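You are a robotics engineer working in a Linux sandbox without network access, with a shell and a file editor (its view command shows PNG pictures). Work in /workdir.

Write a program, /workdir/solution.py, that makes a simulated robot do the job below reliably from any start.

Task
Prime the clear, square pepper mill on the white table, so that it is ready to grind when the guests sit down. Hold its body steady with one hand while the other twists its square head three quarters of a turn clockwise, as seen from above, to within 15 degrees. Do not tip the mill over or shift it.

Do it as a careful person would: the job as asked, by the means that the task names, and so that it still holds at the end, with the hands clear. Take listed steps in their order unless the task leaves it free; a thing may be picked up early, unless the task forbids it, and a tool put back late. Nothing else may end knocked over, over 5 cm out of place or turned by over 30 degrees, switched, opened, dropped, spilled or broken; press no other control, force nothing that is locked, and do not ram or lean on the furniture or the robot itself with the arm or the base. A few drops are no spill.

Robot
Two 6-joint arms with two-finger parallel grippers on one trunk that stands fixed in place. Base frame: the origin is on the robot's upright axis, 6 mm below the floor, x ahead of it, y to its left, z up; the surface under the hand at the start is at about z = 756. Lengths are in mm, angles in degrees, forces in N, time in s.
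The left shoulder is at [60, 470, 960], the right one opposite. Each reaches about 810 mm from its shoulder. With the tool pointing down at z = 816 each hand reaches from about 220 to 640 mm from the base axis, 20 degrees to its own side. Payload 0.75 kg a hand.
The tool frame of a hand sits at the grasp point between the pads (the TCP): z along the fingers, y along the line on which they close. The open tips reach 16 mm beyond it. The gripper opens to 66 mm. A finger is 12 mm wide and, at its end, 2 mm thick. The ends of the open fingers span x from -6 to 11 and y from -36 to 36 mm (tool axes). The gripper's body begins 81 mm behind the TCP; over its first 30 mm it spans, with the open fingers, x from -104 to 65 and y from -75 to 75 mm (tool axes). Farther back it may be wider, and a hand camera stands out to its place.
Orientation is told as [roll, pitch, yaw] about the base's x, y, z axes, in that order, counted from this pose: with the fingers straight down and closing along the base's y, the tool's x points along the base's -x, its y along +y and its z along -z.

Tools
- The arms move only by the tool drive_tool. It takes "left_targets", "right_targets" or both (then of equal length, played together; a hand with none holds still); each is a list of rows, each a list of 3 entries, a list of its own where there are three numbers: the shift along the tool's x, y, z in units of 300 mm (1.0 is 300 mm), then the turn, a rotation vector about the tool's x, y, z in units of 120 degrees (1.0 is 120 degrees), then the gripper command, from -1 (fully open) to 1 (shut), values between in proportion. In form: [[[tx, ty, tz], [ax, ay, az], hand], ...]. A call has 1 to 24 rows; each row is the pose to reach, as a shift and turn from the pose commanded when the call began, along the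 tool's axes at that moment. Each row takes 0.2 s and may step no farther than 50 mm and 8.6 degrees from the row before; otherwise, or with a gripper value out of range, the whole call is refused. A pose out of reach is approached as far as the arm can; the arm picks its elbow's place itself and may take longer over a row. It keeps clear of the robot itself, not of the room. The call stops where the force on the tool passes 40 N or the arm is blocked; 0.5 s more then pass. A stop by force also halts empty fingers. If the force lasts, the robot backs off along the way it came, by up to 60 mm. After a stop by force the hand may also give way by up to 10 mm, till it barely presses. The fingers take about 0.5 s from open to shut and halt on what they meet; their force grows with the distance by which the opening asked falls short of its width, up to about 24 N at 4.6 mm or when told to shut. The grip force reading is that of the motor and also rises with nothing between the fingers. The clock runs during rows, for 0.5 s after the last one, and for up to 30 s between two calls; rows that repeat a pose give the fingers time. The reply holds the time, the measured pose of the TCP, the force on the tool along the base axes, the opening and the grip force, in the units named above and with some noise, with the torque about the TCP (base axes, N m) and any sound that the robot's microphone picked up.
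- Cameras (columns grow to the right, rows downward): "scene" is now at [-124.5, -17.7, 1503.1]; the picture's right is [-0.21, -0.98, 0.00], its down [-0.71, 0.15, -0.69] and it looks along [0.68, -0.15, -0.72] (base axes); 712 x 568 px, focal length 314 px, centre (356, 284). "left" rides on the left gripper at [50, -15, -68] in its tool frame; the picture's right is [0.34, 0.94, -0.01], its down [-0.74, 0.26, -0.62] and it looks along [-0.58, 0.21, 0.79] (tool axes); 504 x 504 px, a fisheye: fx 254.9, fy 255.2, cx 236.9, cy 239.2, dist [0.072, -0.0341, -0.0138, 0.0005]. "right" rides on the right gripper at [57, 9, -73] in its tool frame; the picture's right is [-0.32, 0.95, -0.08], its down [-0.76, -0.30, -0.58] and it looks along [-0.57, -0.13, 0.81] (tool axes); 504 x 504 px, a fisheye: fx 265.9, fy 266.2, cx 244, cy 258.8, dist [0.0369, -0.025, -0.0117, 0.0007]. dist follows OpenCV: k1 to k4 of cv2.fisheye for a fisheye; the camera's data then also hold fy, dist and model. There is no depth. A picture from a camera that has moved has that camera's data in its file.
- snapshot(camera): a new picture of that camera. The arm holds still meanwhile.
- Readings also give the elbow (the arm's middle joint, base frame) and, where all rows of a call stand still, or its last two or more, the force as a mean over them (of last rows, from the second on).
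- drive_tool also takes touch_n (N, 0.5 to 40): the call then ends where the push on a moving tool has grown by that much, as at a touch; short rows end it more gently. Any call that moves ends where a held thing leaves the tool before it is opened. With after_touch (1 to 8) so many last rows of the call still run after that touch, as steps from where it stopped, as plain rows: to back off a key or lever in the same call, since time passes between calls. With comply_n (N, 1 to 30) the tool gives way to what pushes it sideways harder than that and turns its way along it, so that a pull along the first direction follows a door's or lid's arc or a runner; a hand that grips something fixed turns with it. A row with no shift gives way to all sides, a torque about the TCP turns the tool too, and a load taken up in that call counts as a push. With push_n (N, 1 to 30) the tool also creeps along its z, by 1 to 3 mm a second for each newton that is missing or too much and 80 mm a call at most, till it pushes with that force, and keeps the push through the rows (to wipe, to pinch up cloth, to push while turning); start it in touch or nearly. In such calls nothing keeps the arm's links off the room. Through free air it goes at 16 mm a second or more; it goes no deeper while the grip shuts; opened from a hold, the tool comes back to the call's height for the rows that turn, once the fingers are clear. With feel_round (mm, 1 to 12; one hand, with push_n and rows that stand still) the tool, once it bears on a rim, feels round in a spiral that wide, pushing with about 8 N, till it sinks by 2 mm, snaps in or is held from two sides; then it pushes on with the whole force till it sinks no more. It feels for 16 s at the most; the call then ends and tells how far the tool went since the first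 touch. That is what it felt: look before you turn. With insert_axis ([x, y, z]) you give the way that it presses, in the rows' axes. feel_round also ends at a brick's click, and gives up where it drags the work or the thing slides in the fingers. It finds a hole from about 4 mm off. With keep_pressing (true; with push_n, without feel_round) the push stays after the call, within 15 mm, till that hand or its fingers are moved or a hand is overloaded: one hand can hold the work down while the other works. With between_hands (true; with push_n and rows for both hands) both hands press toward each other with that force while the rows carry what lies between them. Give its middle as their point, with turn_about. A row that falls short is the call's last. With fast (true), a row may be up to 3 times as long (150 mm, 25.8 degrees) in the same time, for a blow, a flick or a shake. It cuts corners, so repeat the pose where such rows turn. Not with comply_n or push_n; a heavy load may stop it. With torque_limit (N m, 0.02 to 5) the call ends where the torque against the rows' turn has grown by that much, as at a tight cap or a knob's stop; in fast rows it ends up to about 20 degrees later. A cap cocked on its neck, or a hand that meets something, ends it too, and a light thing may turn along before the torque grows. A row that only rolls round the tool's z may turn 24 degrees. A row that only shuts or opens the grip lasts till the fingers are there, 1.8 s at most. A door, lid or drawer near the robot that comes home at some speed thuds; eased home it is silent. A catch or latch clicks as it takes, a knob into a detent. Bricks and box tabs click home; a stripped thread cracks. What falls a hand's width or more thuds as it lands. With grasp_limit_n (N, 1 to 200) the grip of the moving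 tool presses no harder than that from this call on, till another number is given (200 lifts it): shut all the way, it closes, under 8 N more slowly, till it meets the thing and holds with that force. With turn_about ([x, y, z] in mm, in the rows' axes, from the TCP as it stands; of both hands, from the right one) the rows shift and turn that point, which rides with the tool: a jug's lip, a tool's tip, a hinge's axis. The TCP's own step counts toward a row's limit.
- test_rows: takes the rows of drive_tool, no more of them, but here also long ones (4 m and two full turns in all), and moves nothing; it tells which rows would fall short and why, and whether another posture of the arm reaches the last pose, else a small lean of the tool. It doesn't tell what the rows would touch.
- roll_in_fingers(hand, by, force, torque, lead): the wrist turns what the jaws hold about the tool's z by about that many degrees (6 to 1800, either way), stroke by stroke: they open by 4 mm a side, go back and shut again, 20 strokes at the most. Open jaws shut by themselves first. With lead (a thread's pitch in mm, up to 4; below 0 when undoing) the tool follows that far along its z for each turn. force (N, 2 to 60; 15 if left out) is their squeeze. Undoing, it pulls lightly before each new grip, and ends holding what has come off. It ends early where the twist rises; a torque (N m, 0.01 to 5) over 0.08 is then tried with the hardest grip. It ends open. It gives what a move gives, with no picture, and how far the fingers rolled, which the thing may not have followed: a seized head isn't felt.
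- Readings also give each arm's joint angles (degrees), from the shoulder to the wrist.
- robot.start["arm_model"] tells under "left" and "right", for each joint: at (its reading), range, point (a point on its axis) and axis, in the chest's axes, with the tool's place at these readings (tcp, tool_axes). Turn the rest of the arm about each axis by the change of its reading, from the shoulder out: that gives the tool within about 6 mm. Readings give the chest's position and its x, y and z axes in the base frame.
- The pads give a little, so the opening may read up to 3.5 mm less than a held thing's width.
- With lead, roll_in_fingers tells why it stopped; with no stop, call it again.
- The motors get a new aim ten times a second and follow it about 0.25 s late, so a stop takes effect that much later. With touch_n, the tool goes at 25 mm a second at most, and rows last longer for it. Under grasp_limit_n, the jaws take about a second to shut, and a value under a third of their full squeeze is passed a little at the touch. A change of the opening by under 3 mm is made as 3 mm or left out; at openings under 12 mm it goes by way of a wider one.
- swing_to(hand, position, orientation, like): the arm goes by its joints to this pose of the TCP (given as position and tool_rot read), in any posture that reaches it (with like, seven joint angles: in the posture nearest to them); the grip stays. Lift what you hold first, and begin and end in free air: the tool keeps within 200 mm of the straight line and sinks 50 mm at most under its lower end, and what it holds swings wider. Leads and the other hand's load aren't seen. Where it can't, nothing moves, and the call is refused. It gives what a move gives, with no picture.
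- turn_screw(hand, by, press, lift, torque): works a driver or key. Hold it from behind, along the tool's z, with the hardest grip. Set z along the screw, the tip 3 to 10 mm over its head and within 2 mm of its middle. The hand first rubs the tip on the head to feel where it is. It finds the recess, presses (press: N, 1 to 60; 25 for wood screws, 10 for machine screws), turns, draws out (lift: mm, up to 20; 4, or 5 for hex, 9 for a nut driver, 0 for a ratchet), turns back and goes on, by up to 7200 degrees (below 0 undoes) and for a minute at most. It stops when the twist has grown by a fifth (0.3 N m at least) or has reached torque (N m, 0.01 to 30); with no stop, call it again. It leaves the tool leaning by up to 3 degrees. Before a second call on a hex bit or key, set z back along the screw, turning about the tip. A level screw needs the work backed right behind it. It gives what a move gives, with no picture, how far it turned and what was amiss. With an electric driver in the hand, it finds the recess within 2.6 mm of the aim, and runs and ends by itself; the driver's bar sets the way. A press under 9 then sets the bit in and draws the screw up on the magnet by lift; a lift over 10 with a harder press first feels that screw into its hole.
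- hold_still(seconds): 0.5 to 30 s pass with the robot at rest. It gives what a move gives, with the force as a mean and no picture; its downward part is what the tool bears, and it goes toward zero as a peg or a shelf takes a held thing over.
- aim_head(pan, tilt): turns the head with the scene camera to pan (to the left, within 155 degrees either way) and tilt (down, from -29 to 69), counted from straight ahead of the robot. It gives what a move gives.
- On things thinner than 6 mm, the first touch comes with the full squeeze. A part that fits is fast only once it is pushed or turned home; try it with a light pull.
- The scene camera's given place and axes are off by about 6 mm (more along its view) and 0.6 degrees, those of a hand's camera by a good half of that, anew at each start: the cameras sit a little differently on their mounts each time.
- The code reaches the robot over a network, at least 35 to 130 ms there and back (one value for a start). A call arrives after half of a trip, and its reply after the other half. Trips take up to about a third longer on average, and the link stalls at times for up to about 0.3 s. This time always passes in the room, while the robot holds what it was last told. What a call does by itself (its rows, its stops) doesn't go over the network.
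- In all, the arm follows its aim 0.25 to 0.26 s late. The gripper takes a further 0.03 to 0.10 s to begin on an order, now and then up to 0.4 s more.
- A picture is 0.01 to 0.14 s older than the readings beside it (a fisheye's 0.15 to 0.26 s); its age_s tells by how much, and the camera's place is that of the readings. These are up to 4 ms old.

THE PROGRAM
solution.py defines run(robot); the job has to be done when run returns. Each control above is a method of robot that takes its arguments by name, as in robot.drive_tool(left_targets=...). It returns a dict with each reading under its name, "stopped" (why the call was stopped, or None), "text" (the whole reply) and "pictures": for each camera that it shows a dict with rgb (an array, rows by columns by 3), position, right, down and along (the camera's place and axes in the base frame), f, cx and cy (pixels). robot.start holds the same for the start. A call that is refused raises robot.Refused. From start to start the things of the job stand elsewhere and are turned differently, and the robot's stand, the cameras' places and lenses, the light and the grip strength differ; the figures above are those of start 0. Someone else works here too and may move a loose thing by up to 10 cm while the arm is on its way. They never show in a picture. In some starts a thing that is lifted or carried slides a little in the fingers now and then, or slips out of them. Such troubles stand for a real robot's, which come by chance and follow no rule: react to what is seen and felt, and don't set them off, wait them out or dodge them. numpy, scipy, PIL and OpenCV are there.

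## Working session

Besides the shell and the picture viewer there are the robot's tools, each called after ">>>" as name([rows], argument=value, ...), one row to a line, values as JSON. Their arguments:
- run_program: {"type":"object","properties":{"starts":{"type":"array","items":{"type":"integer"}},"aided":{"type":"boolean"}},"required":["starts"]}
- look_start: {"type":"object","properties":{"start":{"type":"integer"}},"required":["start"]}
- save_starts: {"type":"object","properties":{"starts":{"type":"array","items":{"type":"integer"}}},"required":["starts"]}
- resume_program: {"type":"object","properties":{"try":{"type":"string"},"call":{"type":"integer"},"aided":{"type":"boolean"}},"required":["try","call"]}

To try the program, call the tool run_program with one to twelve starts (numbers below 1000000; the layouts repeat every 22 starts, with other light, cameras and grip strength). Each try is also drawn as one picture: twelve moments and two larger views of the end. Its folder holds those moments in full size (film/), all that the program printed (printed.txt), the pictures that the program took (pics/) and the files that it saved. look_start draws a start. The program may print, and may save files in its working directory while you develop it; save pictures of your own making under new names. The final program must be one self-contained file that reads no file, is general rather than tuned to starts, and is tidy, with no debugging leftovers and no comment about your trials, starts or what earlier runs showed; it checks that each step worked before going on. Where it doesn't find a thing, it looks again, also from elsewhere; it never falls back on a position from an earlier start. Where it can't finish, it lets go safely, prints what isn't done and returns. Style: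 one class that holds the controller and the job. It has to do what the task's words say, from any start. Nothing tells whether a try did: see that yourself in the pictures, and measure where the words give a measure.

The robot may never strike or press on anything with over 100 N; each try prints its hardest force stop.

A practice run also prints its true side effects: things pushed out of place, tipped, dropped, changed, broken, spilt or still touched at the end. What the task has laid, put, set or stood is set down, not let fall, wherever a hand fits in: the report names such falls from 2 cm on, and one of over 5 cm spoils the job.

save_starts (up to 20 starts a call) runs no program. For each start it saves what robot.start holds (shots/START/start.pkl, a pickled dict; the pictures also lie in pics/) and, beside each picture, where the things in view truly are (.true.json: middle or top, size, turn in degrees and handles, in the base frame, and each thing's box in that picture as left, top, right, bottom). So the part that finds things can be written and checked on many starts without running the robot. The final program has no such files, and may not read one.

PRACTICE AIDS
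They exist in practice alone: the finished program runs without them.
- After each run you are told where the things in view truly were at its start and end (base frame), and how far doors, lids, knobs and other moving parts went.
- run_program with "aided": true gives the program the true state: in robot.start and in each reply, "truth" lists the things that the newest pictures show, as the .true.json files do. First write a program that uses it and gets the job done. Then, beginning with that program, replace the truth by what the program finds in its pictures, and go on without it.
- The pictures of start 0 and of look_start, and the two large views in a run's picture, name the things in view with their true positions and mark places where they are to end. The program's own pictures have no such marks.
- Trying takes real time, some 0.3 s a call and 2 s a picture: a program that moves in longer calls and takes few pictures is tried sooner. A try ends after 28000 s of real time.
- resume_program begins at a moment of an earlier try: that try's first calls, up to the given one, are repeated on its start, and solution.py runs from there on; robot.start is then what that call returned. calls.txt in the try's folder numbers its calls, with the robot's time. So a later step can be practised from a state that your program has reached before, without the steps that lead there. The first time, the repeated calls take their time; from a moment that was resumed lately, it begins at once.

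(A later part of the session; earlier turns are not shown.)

View /tmp/m0.png

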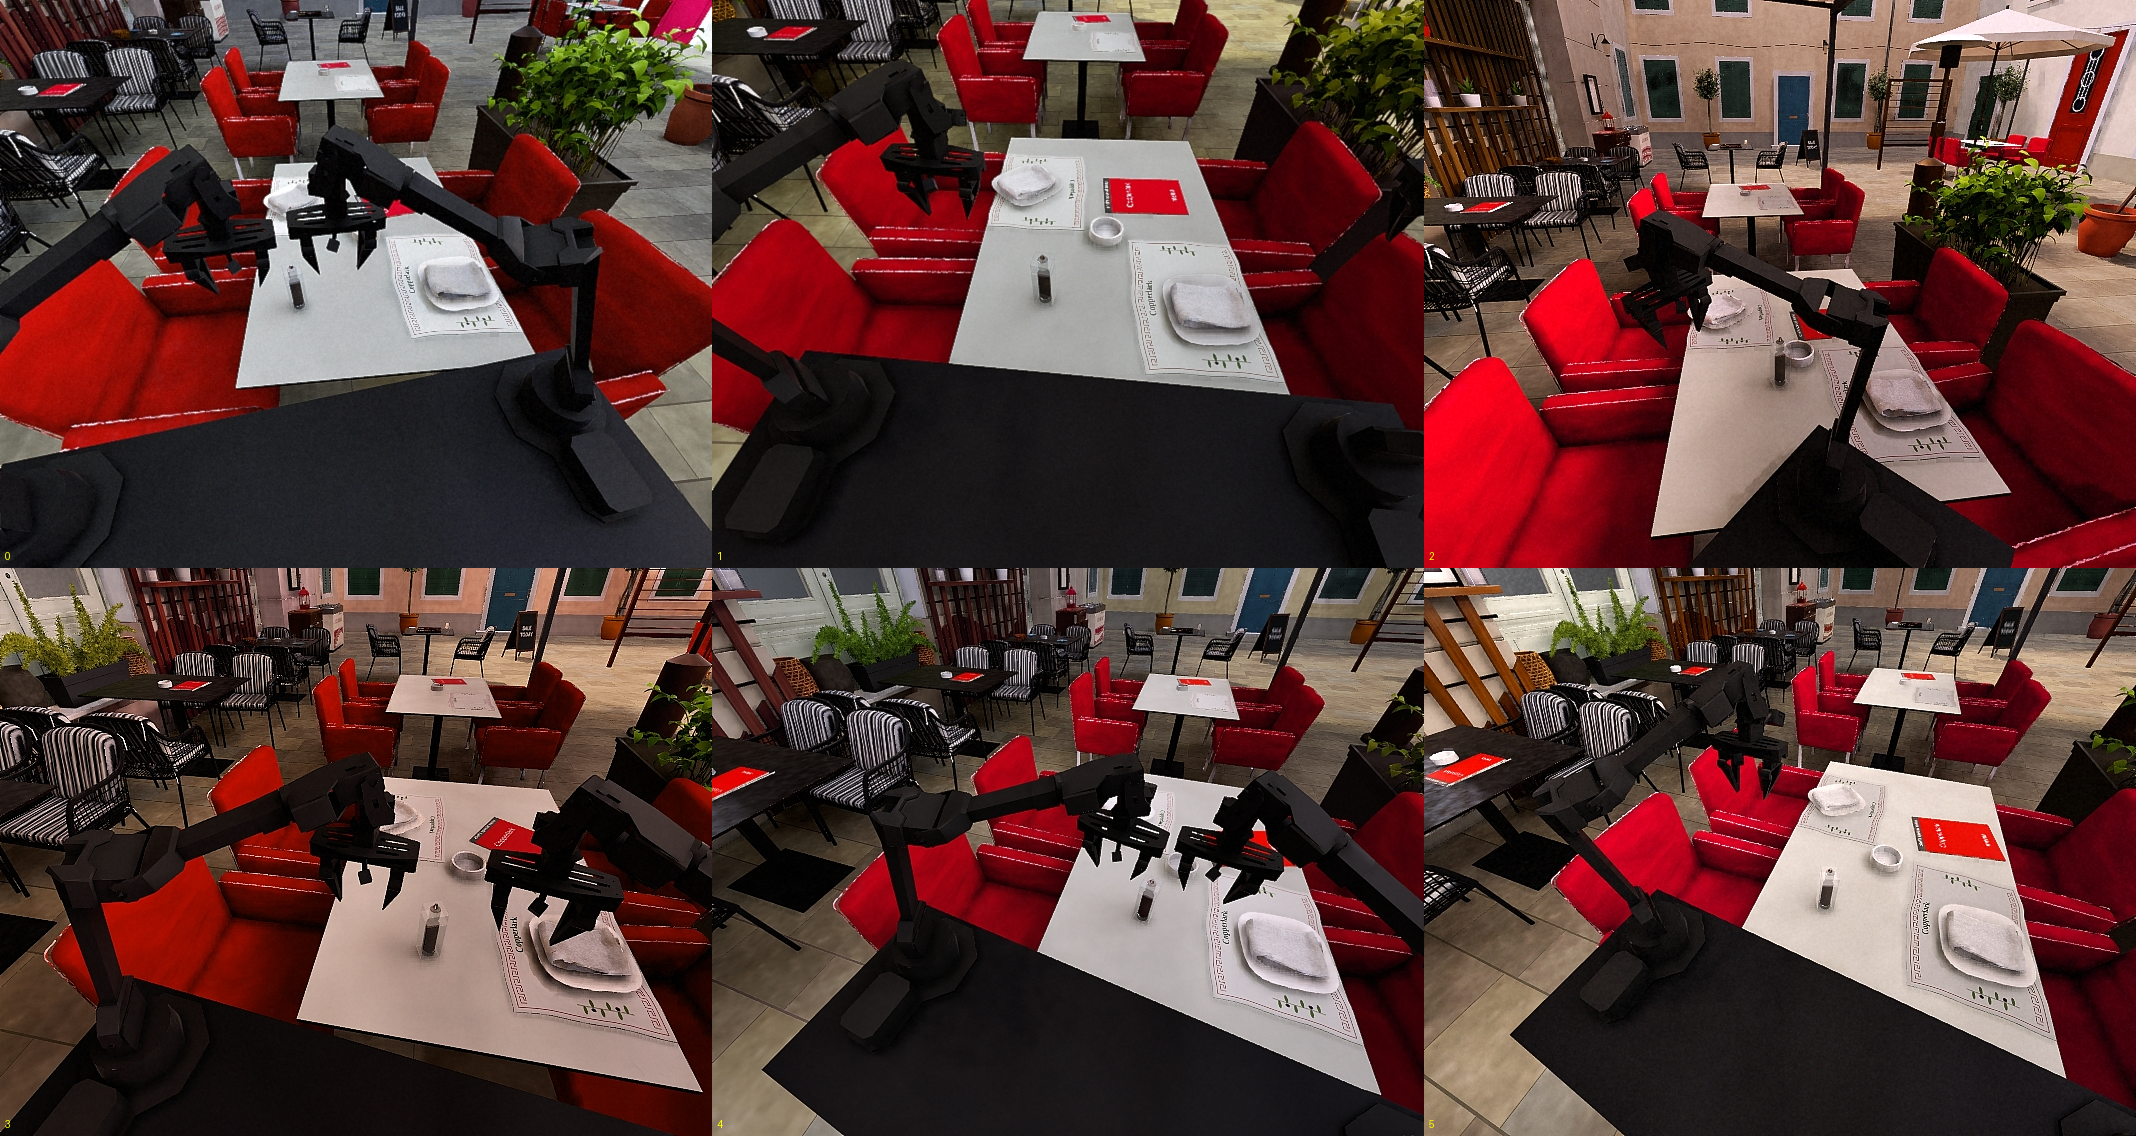

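View /tmp/m1.png

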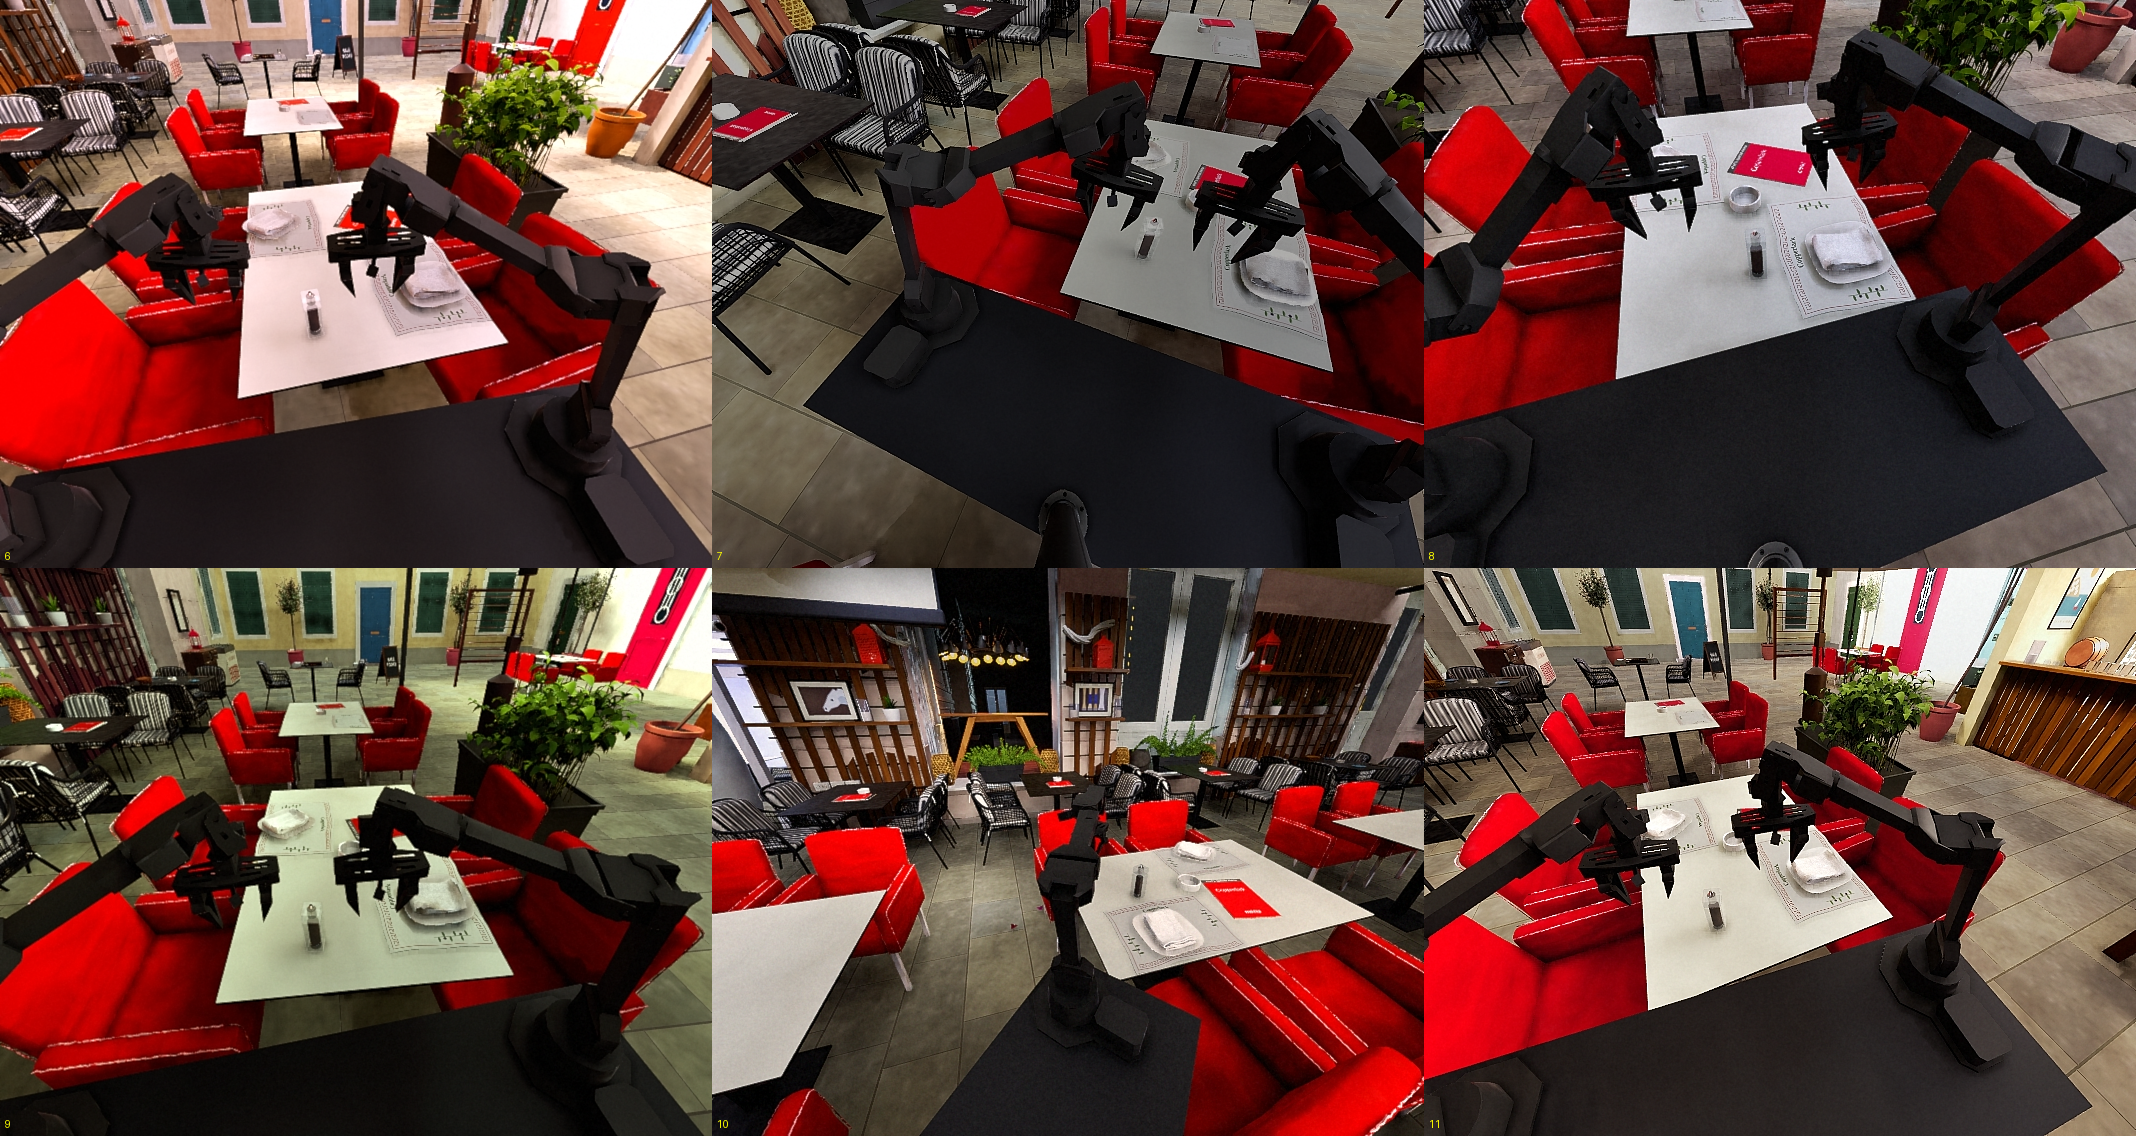

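View /tmp/m2.png

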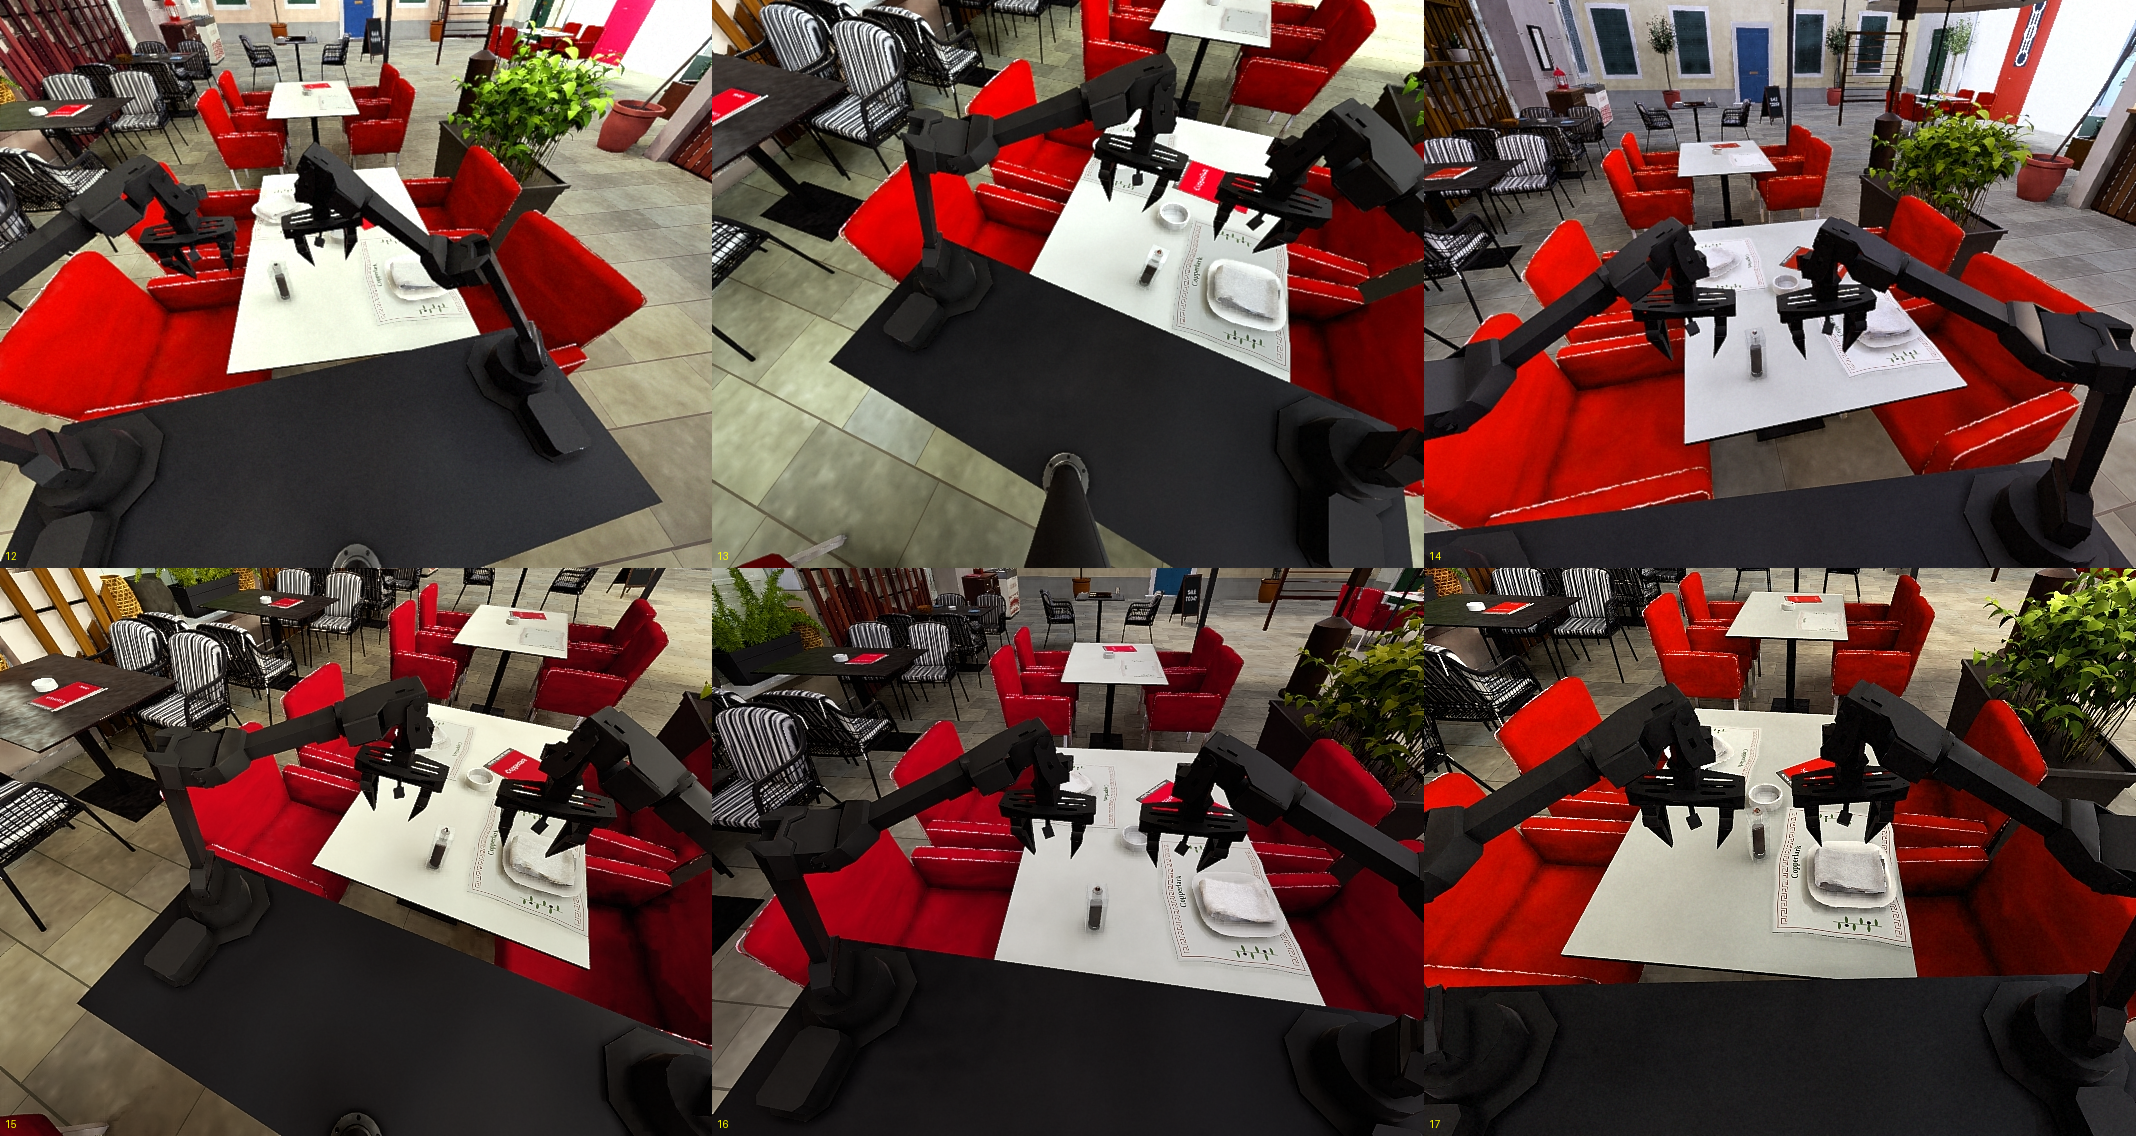

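View /tmp/m3.png

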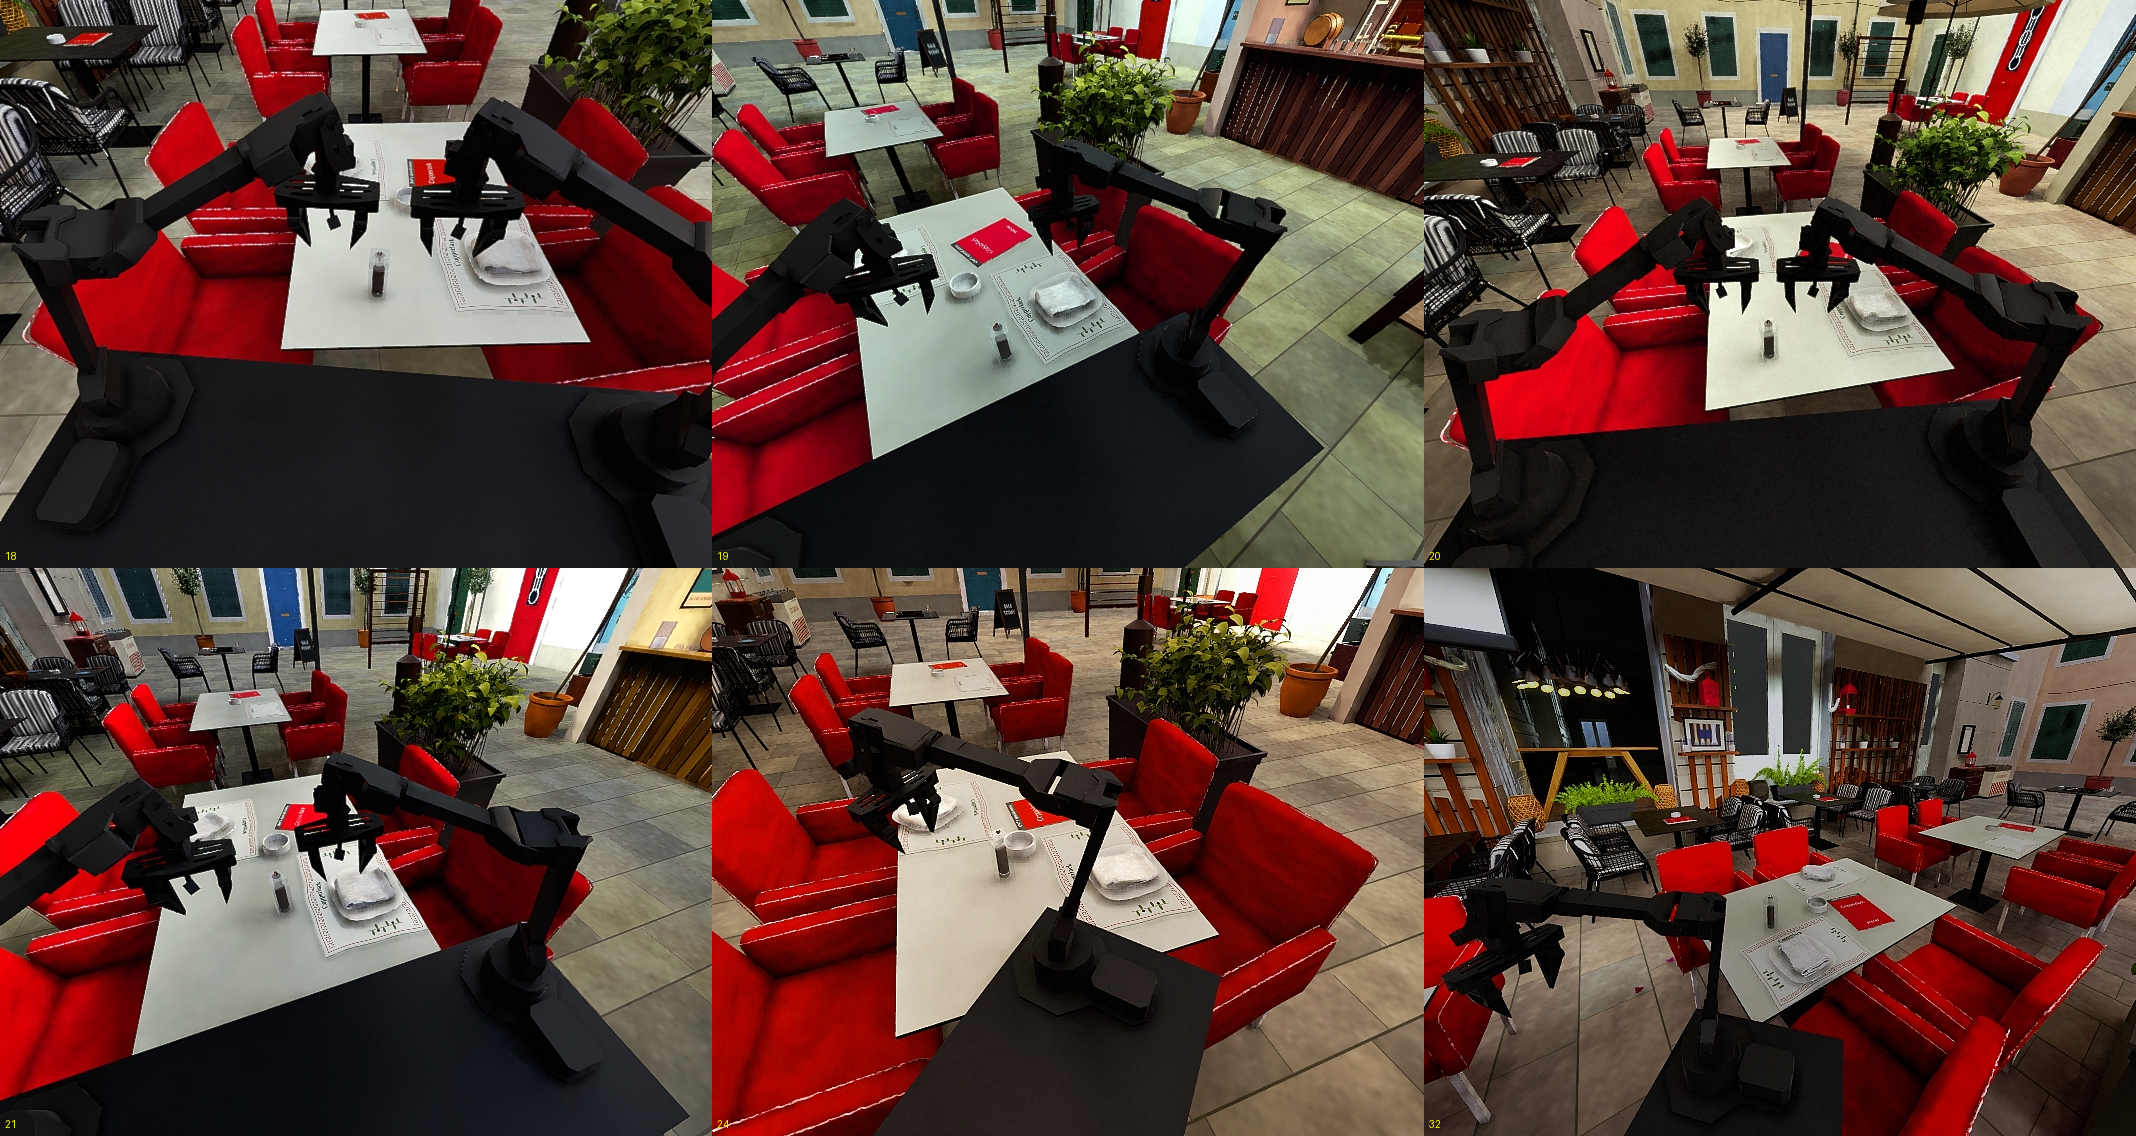

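```bash
cd /workdir; python3 -c "
from PIL import Image, ImageDraw
import json,os
ids=sorted(map(int,os.listdir('shots')))
im=Image.new('RGB',(240*8,360*3))
for j,i in enumerate(ids):
    a=Image.open(f'shots/{i}/pics/000_scene.png').convert('RGB')
    b=json.load(open(f'shots/{i}/pics/000_scene.true.json'))['things'][0]['box']
    cx=(b[0]+b[2])//2; cy=(b[1]+b[3])//2-5
    c=a.crop((cx-24,cy-36,cx+24,cy+36)).resize((240,360),Image.BICUBIC); ImageDraw.Draw(c).text((5,5),str(i),fill='blue')
    im.paste(c,(240*(j%8),360*(j//8)))
im.save('/tmp/m0.png')
"
```

```text
(no output)
```

View /tmp/m0.png

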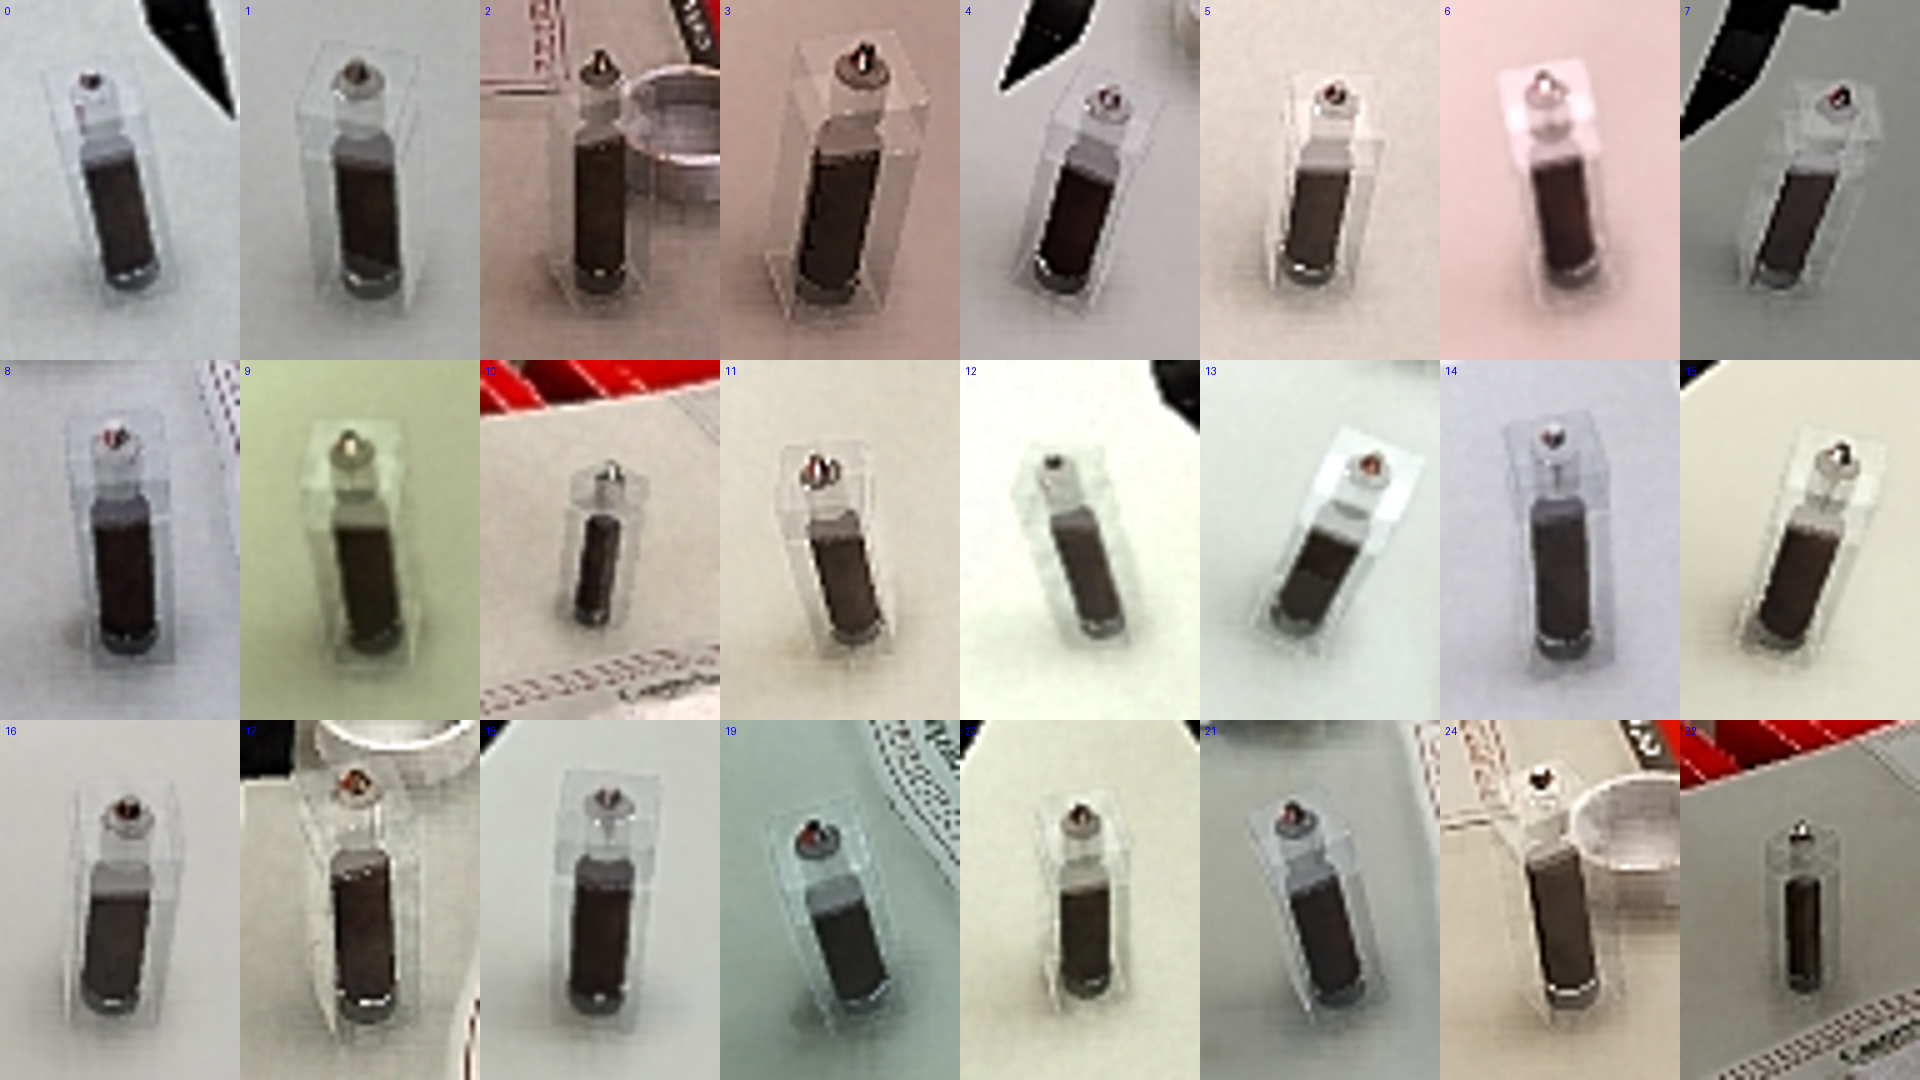

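```bash
mkdir -p /workdir/dev; cd /workdir; cat > dev/base.py <<'EOF'
import pickle
import numpy as np
import cv2
from scipy.spatial.transform import Rotation as Rot

DOWN = np.diag([-1.0, 1.0, -1.0])
UP = np.array([0, 0, 1.0])
def rot(v): return Rot.from_rotvec(np.radians(np.asarray(v, float))).as_matrix()
def rotvec(R): return np.degrees(Rot.from_matrix(R).as_rotvec())
def from_rpy(a): return Rot.from_euler('xyz', a, degrees=True).as_matrix() @ DOWN
def to_rpy(R): return Rot.from_matrix(R @ DOWN).as_euler('xyz', degrees=True)
def facing(heading, dip):
    """Tool axes: fingers toward heading, dip below level, hand camera underneath."""
    return rot([0, 0, heading]) @ rot([0, dip - 90, 0]) @ DOWN

class Arm:
    def __init__(s, model, chest):
        k = [0, 1, 3, 4, 5, 6]
        s.at = np.array(model['at'])[k]; s.range = np.array(model['range'])[k]
        s.point = np.array(model['point'])[k] + chest; s.axis = np.array(model['axis'])[k]
        s.tcp = np.array(model['tcp']) + chest; s.R = np.array(model['tool_axes']).T
    def fk(s, q):
        R = np.eye(3); t = np.zeros(3); P = []; A = []
        for i in range(6):
            P.append(R @ s.point[i] + t); A.append(R @ s.axis[i])
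            Ri = rot(s.axis[i] * (q[i] - s.at[i]))
            t = t + R @ (s.point[i] - Ri @ s.point[i]); R = R @ Ri
        return R @ s.tcp + t, R @ s.R, np.array(P), np.array(A)
    def ik(s, p, R, q):
        q = np.array(q, float)
        for _ in range(60):
            pp, RR, P, A = s.fk(q)
            e = np.r_[p - pp, 200 * np.radians(rotvec(R @ RR.T))]
            if np.linalg.norm(e) < 0.1: return q
            J = np.c_[np.cross(A, pp - P), 200 * A].T
            d = np.degrees(np.linalg.solve(J.T @ J + 25 * np.eye(6), J.T @ e))
            q += d * min(1, 20 / np.abs(d).max())
        return None

class Base:
    def __init__(s, robot):
        s.robot = robot; s.now = robot.start; s.log = []
        s.cmd = {h: s.pose(h) for h in ('left', 'right')}
    def pose(s, h): return np.array(s.now[h + '_position']), from_rpy(s.now[h + '_tool_rot'])
    def show(s, h, tag):
        n = s.now; p, R = s.pose(h)
        print(tag, h, 't', n['t'], 'err', np.round(p - s.cmd[h][0], 1), np.round(rotvec(R @ s.cmd[h][1].T), 1), 'q', n[h + '_joint angles'], 'F', n[h + '_force'], n[h+'_torque'], 'w', n[h + '_grip_width'], n[h+'_gripper_force'], n['stopped'], list(n.get('pictures', {})))
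    def move(s, h, p, R, grip=-1, step=30, turn=7, rest=0, **kw):
        p0, R0 = s.cmd[h]; p = np.asarray(p, float)
        w = rotvec(R @ R0.T)
        n = int(max(1, np.ceil(np.linalg.norm(p - p0) / step), np.ceil(np.linalg.norm(w) / turn)))
        way = [(p0 + (p - p0) * k / n, rot(w * k / n) @ R0) for k in range(1, n + 1)] + [(p, R)] * rest
        for i in range(0, len(way), 24):
            pc, Rc = s.cmd[h]
            rows = [[(Rc.T @ (a - pc) / 300).tolist(), (rotvec(Rc.T @ b) / 120).tolist(), grip] for a, b in way[i:i + 24]]
            s.now = s.robot.drive_tool(**{h + '_targets': rows}, **kw)
            s.cmd[h] = way[i:i + 24][-1]
            s.show(h, 'move')
            if s.now['stopped']: print(s.now['text']); s.cmd[h] = s.pose(h); return False
        return True
    def snap(s, cam, tag=''):
        r = s.robot.snapshot(camera=cam)
        s.log.append(dict(tag=tag, cam=cam, reply=r, cmd=dict(s.cmd)))
        return r
    def save(s): pickle.dump(s.log, open('log.pkl', 'wb'))
EOF
cat > /tmp/t.py <<'EOF'
import sys; sys.path.insert(0,'/workdir/dev')
from base import *
import json
np.set_printoptions(suppress=True,precision=0,linewidth=200)
for i in range(22):
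    if i in (2,10): continue
    s=pickle.load(open(f'/workdir/shots/{i}/start.pkl','rb'))
    t=json.load(open(f'/workdir/shots/{i}/pics/000_scene.true.json'))['things'][0]
    foot=np.r_[t['centre'][:2],t['foot_top_z'][0]]
    print(i,foot,(t['yaw']+45)%90-45)
    for h in ('left','right'):
        a=Arm(s['arm_model'][h],np.array([0,0,960.]))
        d=foot-a.point[1]; az=np.degrees(np.arctan2(d[1],d[0]))
        out=[]
        for k in range(4):
            hd=(t['yaw']+90*k+180)%360-180
            if abs((hd-az+180)%360-180)<90:
                R=facing(hd,8); q=a.at
                for u in np.linspace(0,1,8)[1:]:
                    if q is not None: q=a.ik(a.tcp+(foot+[0,0,80]-a.tcp)*u, rot(rotvec(R@a.R.T)*u)@a.R, q)
                out.append((round(hd),round(hd-az),q))
        print('   ',h,out, a.ik(foot+[0,0,240],DOWN,a.at))
EOF
python3 /tmp/t.py
```

```text
0 [512.  25. 756.] 6.0
    left [(-84, -39, array([  30.,   57.,   78.,  111.,   59., -138.])), (6, 51, array([ 61.,  62.,  65., -98.,  67., 127.]))] None
    right [(96, 48, array([  32.,   68.,   52.,   97.,   63., -120.])), (6, -42, array([  62.,   64.,   62., -105.,   58.,  128.]))] None
1 [426. 120. 753.] -8.0
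    left [(-98, -54, array([  21.,   48.,  100.,   97.,   76., -148.])), (-8, 36, array([  62.,   43.,  114., -121.,   69.,  160.]))] [44. 31. 57.  0. 91. 44.]
    right [(-8, -66, None), (82, 24, array([  49.,   61.,   70.,  129.,   43., -143.]))] None
3 [475.   9. 757.] 25.0
    left [(-65, -17, array([ 40.,  49.,  97., -32., -51.,  18.])), (25, 73, array([ 67.,  81.,  26., -82.,  89., 106.]))] None
    right [(25, -24, array([  59.,   52.,   89., -135.,   52.,  153.])), (115, 66, array([  31.,   75.,   38.,   85.,   81., -112.]))] None
4 [452.  38. 741.] -8.0
    left [(-98, -50, array([  29.,   57.,   82.,  101.,   70., -139.])), (-8, 40, array([  64.,   53.,   92., -114.,   64.,  148.]))] None
    right [(-8, -60, array([ 70.,  73.,  44., -88.,  76., 117.])), (82, 30, array([  41.,   57.,   82.,  126.,   54., -147.]))] None
5 [397. 151. 754.] 25.0
    left [(25, 68, array([ 69.,  49.,  97., -83.,  85., 146.])), (-65, -22, array([  29.,   39.,  131.,  142.,   73., -174.]))] [43. 21. 73.  0. 85. 43.]
    right [(25, -37, array([  74.,   69.,   52., -106.,   51.,  123.])), (115, 53, None)] None
6 [507.  12. 752.] 6.0
    left [(-84, -38, array([  32.,   58.,   77.,  112.,   58., -138.])), (6, 52, array([ 62.,  65.,  61., -96.,  68., 125.]))] None
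    right [(6, -41, array([  62.,   62.,   68., -107.,   58.,  131.])), (96, 49, array([  31.,   66.,   58.,   98.,   64., -124.]))] None
7 [537.   9. 755.] 19.0
    left [(-71, -27, array([  34.,   57.,   78.,  127.,   49., -145.])), (19, 63, None)] None
    right [(109, 64, None), (19, -26, array([  55.,   58.,   75., -127.,   47.,  144.]))] None
8 [ 424. -131.  748.] -8.0
    left [(-98, -39, array([  46.,   70.,   49.,  103.,   53., -121.])), (-8, 51, None)] None
    right [(82, 39, array([  23.,   44.,  114.,  116.,   71., -160.])), (-8, -51, array([  65.,   47.,  104., -101.,   75.,  152.]))] [43. 29. 62.  0. 89. 43.]
9 [468.  -4. 748.] -13.0
    left [(-103, -54, array([  32.,   64.,   64.,   95.,   70., -127.])), (-13, 36, array([  63.,   56.,   83., -116.,   58.,  143.]))] None
    right [(77, 28, array([  37.,   52.,   90.,  129.,   55., -152.])), (-13, -62, array([ 67.,  68.,  54., -88.,  77., 121.]))] None
11 [418.   5. 742.] -11.0
    left [(-101, -49, array([  34.,   56.,   83.,  103.,   69., -140.])), (-11, 41, array([  69.,   54.,   89., -112.,   65.,  146.]))] None
    right [(-11, -64, array([ 72.,  66.,  61., -88.,  80., 126.])), (79, 26, array([  41.,   50.,   98.,  134.,   58., -158.]))] None
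12 [510.  94. 758.] -15.0
    left [(-105, -65, array([  20.,   63.,   64.,   87.,   81., -126.])), (-15, 25, array([  51.,   47.,  102., -136.,   58.,  158.]))] None
    right [(75, 24, array([  43.,   65.,   59.,  124.,   39., -136.])), (-15, -66, None)] None
13 [351. -11. 742.] -3.0
    left [(-93, -34, array([  43.,   49.,  101.,  123.,   64., -155.])), (-3, 56, array([ 79.,  56.,  83., -95.,  75., 139.]))] [ 59.  53.  19.   0. 107.  59.]
    right [(-3, -61, array([ 79.,  56.,  83., -91.,  79., 139.])), (87, 29, array([  43.,   47.,  109.,  131.,   65., -161.]))] [58. 42. 40.  0. 98. 58.]
14 [537. -14. 754.] 9.0
    left [(-81, -36, array([  33.,   63.,   65.,  112.,   52., -132.])), (9, 54, array([ 61.,  77.,  33., -89.,  69., 109.]))] None
    right [(9, -35, array([  56.,   59.,   73., -115.,   54.,  137.])), (99, 55, array([  27.,   72.,   45.,   91.,   70., -116.]))] None
15 [457.  25. 747.] 4.0
    left [(4, 52, array([ 66.,  59.,  76., -98.,  70., 135.])), (-86, -38, array([  33.,   53.,   90.,  116.,   62., -147.]))] None
    right [(4, -47, array([  67.,   62.,   69., -101.,   65.,  131.])), (94, 43, array([  36.,   60.,   74.,  107.,   61., -135.]))] None
16 [348.   7. 754.] 10.0
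    left [(-80, -22, array([ 47.,  43., 113., -38., -63.,  14.])), (10, 68, array([ 79.,  58.,  75., -85.,  84., 133.]))] [ 58.  44.  35.   0. 101.  58.]
    right [(10, -49, array([  78.,   51.,   92., -103.,   70.,  144.])), (100, 41, array([  41.,   49.,   98.,  113.,   67., -149.]))] [ 59.  52.  20.   0. 108.  59.]
17 [573.  33. 756.] 18.0
    left [(18, 58, array([ 57.,  82.,  23., -86.,  73., 104.])), (-72, -32, array([  29.,   60.,   71.,  118.,   50., -138.]))] None
    right [(18, -26, array([  54.,   66.,   58., -119.,   42.,  133.])), (108, 64, None)] None
18 [445.   7. 752.] -4.0
    left [(-94, -44, array([  34.,   55.,   83.,  108.,   64., -140.])), (-4, 46, array([  67.,   56.,   81., -105.,   66.,  138.]))] None
    right [(-4, -55, array([ 69.,  62.,  67., -94.,  72., 129.])), (86, 35, array([  37.,   53.,   88.,  119.,   59., -146.]))] None
19 [334. -74. 740.] -6.0
    left [(-96, -33, array([  50.,   54.,   90.,  123.,   59., -150.])), (-6, 57, array([ 82.,  64.,  65., -93.,  74., 128.]))] None
    right [(84, 29, array([  38.,   43.,  123.,  132.,   72., -169.])), (-6, -61, array([ 79.,  50.,  99., -90.,  81., 149.]))] [55. 25. 69.  0. 85. 55.]
20 [414. -18. 756.] 10.0
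    left [(-80, -26, array([  43.,   49.,   97.,  134.,   56., -156.])), (10, 64, array([ 73.,  65.,  59., -87.,  80., 123.]))] None
    right [(10, -42, array([  69.,   50.,   93., -111.,   66.,  146.])), (100, 48, array([  34.,   53.,   88.,  103.,   69., -141.]))] None
21 [502.   1. 758.] 13.0
    left [(-77, -30, array([  35.,   55.,   82.,  124.,   53., -145.])), (13, 60, array([ 64.,  71.,  46., -89.,  75., 116.]))] None
    right [(13, -34, array([  60.,   56.,   79., -118.,   55.,  141.])), (103, 56, array([  30.,   68.,   52.,   91.,   71., -119.]))] None
```

```bash
cd /workdir; cat dev/base.py > solution.py; cat >> solution.py <<'EOF'

def run(robot):
    np.set_printoptions(suppress=True, linewidth=200)
    b = Base(robot)
    t = [x for x in robot.start['truth'] if x['name'] == 'pepper mill'][0] if isinstance(robot.start['truth'], list) else None
    print(robot.start['truth'])
    foot = np.r_[t['centre'][:2], t['foot_top_z'][0]]
    d = (t['yaw'] + 45) % 90 - 45
    b.log.append(dict(tag='start', cam=None, reply=robot.start))
    for h in ('left', 'right'):
        b.cmd[h] = (b.cmd[h][0], DOWN)
    b.move('left', *b.cmd['left'])
    print(b.now['text'], list(b.now))
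    R = facing(-45, 85)
    b.move('left', foot + [-85, 85, 240], R)
    r = b.snap('left', 'top'); print(list(r), r['text'])
    R = facing(d - 90, 45)
    b.move('left', foot + [0, 0, 110] - 130 * R[:, 2], R)
    b.snap('left', 'mid')
    R = facing(d - 90, 10)
    for back in (130, 90, 55):
        b.move('left', foot + [0, 0, 90] - back * R[:, 2], R)
        b.snap('left', 'side%d' % back)
    b.snap('scene'); b.snap('right')
    for hd in (90, 45, 0):
        R = facing(d + hd, 35)
        b.move('right', foot + [0, 0, 143] - 100 * R[:, 2], R)
        b.snap('right', 'tw%d' % hd)
        b.move('right', foot + [0, 0, 143] - 65 * R[:, 2], R)
        b.snap('right', 'tw%d' % hd)
        b.snap('left'); b.snap('scene')
        b.move('right', foot + [0, 0, 143] - 100 * R[:, 2], R)
    b.save()
EOF
```

```text
(no output)
```

>>> run_program(starts=[0], aided=true)

```text
start 0: the program ran to its end; ended at 24 s after 34 calls; force stops 0; side effects: none; picture: runs/003_start0/film.png
truly, at the start (base frame, mm): pepper mill middle [512.0, 25.0, 819.0], turned 96.0 degrees; pepper mill head middle [512.0, 25.0, 899.0], turned to -0.0 degrees (shut 0.0, open 360.0)
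truly, at the end (base frame, mm): pepper mill middle [512.0, 25.0, 819.0], turned 96.0 degrees; pepper mill head middle [512.0, 25.0, 899.0], turned to -0.0 degrees (shut 0.0, open 360.0)
truly, parts that move: pepper mill head turns from 0 (shut) to 360 (open) degrees: -0 at the start, -0 to -0 on the way, -0 at the end
idth', 'right_gripper_force', 'right_joint angles', 'right_elbow', "left joints allow a turn about the tool's z of", 'chest position', 'chest axes', 'head pan, tilt', 'truth', 'pictures']
move left t 2.8 err [-1.9  0.5  1.1] [0.7 0.7 0.3] q [44.5, 29.3, 0.0, 60.0, 0.1, 86.7, -0.3] F [-16.8, 16.0, -5.7] [0.35, 0.2, 0.04] w 66.0 0.0 None []
['stopped', 'text', 'taken', 'truth', 'pictures'] taken
move left t 5.0 err [-2.4 -0.3  4.7] [ 0.4  0.  -0.1] q [26.7, 27.6, 0.0, 80.6, 46.6, 54.4, -79.6] F [0.7, -0.4, 4.9] [0.12, 0.13, -0.17] w 66.0 0.0 None []
move left t 6.7 err [-0.7 -0.4  5.4] [ 0.6 -0.  -0.4] q [16.3, 42.2, 0.0, 98.3, 100.3, 68.0, -140.6] F [4.0, -1.8, 4.2] [0.29, -0.02, 0.09] w 66.0 0.2 None []
move left t 7.7 err [-4.   3.3  2. ] [ 0.4  0.6 -0.4] q [20.6, 45.2, 0.0, 94.6, 103.6, 65.3, -139.9] F [-14.2, 6.3, 6.0] [-0.23, -0.06, -0.37] w 66.0 0.0 None []
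move left t 8.7 err [-4.   2.4  0.6] [ 0.4  0.5 -0.4] q [24.5, 48.3, 0.0, 89.4, 105.8, 62.2, -138.4] F [-15.3, 7.7, 6.5] [-0.15, -0.04, -0.32] w 66.0 0.1 None []
move right t 12.7 err [-3.1 -2.   1.7] [-0.6  0.5 -0.4] q [27.8, 41.9, 0.0, 61.6, 56.8, 64.7, -88.1] F [-18.3, -9.8, -1.3] [-0.09, -0.19, -0.21] w 66.0 0.1 None []
move right t 13.9 err [-1.7 -3.3 -0.3] [-0.4  0.5  0.1] q [30.3, 46.3, 0.0, 57.7, 57.1, 62.7, -87.4] F [-17.3, -10.7, 2.1] [-0.06, 0.11, 0.33] w 66.0 0.0 None []
move right t 15.1 err [ -1.6   1.4 -20.6] [-1.   2.1 -0.2] q [27.9, 44.7, 0.0, 60.6, 57.2, 64.6, -88.3] F [21.8, 12.9, -3.2] [0.04, -0.18, -0.3] w 66.0 0.0 None []
move right t 17.1 err [ -0.7  -3.  -15.2] [-1.3  2.2  0. ] q [45.3, 22.4, 0.0, 98.1, 35.6, 8.7, -38.0] F [14.2, 10.6, -5.1] [-0.07, 0.27, 0.12] w 66.0 0.1 None []
move right t 18.1 err [-3.2 -6.1  0.4] [-0.8  0.8  0.1] q [45.7, 26.7, 0.0, 92.6, 33.1, 8.2, -36.0] F [-10.0, -8.2, 3.7] [-0.16, 0.22, 0.19] w 66.0 0.0 None []
move right t 19.3 err [ -1.    0.1 -13.2] [-1.4  1.4  0.2] q [45.7, 22.5, 0.0, 97.7, 32.7, 8.3, -35.7] F [12.1, 10.2, -6.2] [0.16, -0.23, -0.17] w 66.0 0.0 None []
move right t 21.7 err [-0.7 -4.5  2.2] [-0.3  0.5  0.3] q [65.9, 35.9, 0.0, 72.3, -58.9, 55.2, 87.9] F [-6.3, -18.2, 0.9] [0.09, -0.04, 0.29] w 66.0 0.1 None []
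move right t 22.7 err [-5.3 -2.9  0.5] [-0.4  0.7 -0.3] q [63.8, 40.7, 0.0, 67.9, -58.9, 53.8, 87.3] F [-8.1, -16.6, 0.9] [-0.11, 0.12, -0.35] w 66.0 0.1 None []
move right t 23.9 err [ -0.4   0.9 -18.4] [-2.   0.9  0.2] q [66.2, 39.0, 0.0, 70.5, -58.9, 55.9, 87.8] F [10.0, 19.5, -3.9] [0.14, -0.08, 0.3] w 66.0 0.0 None []
```

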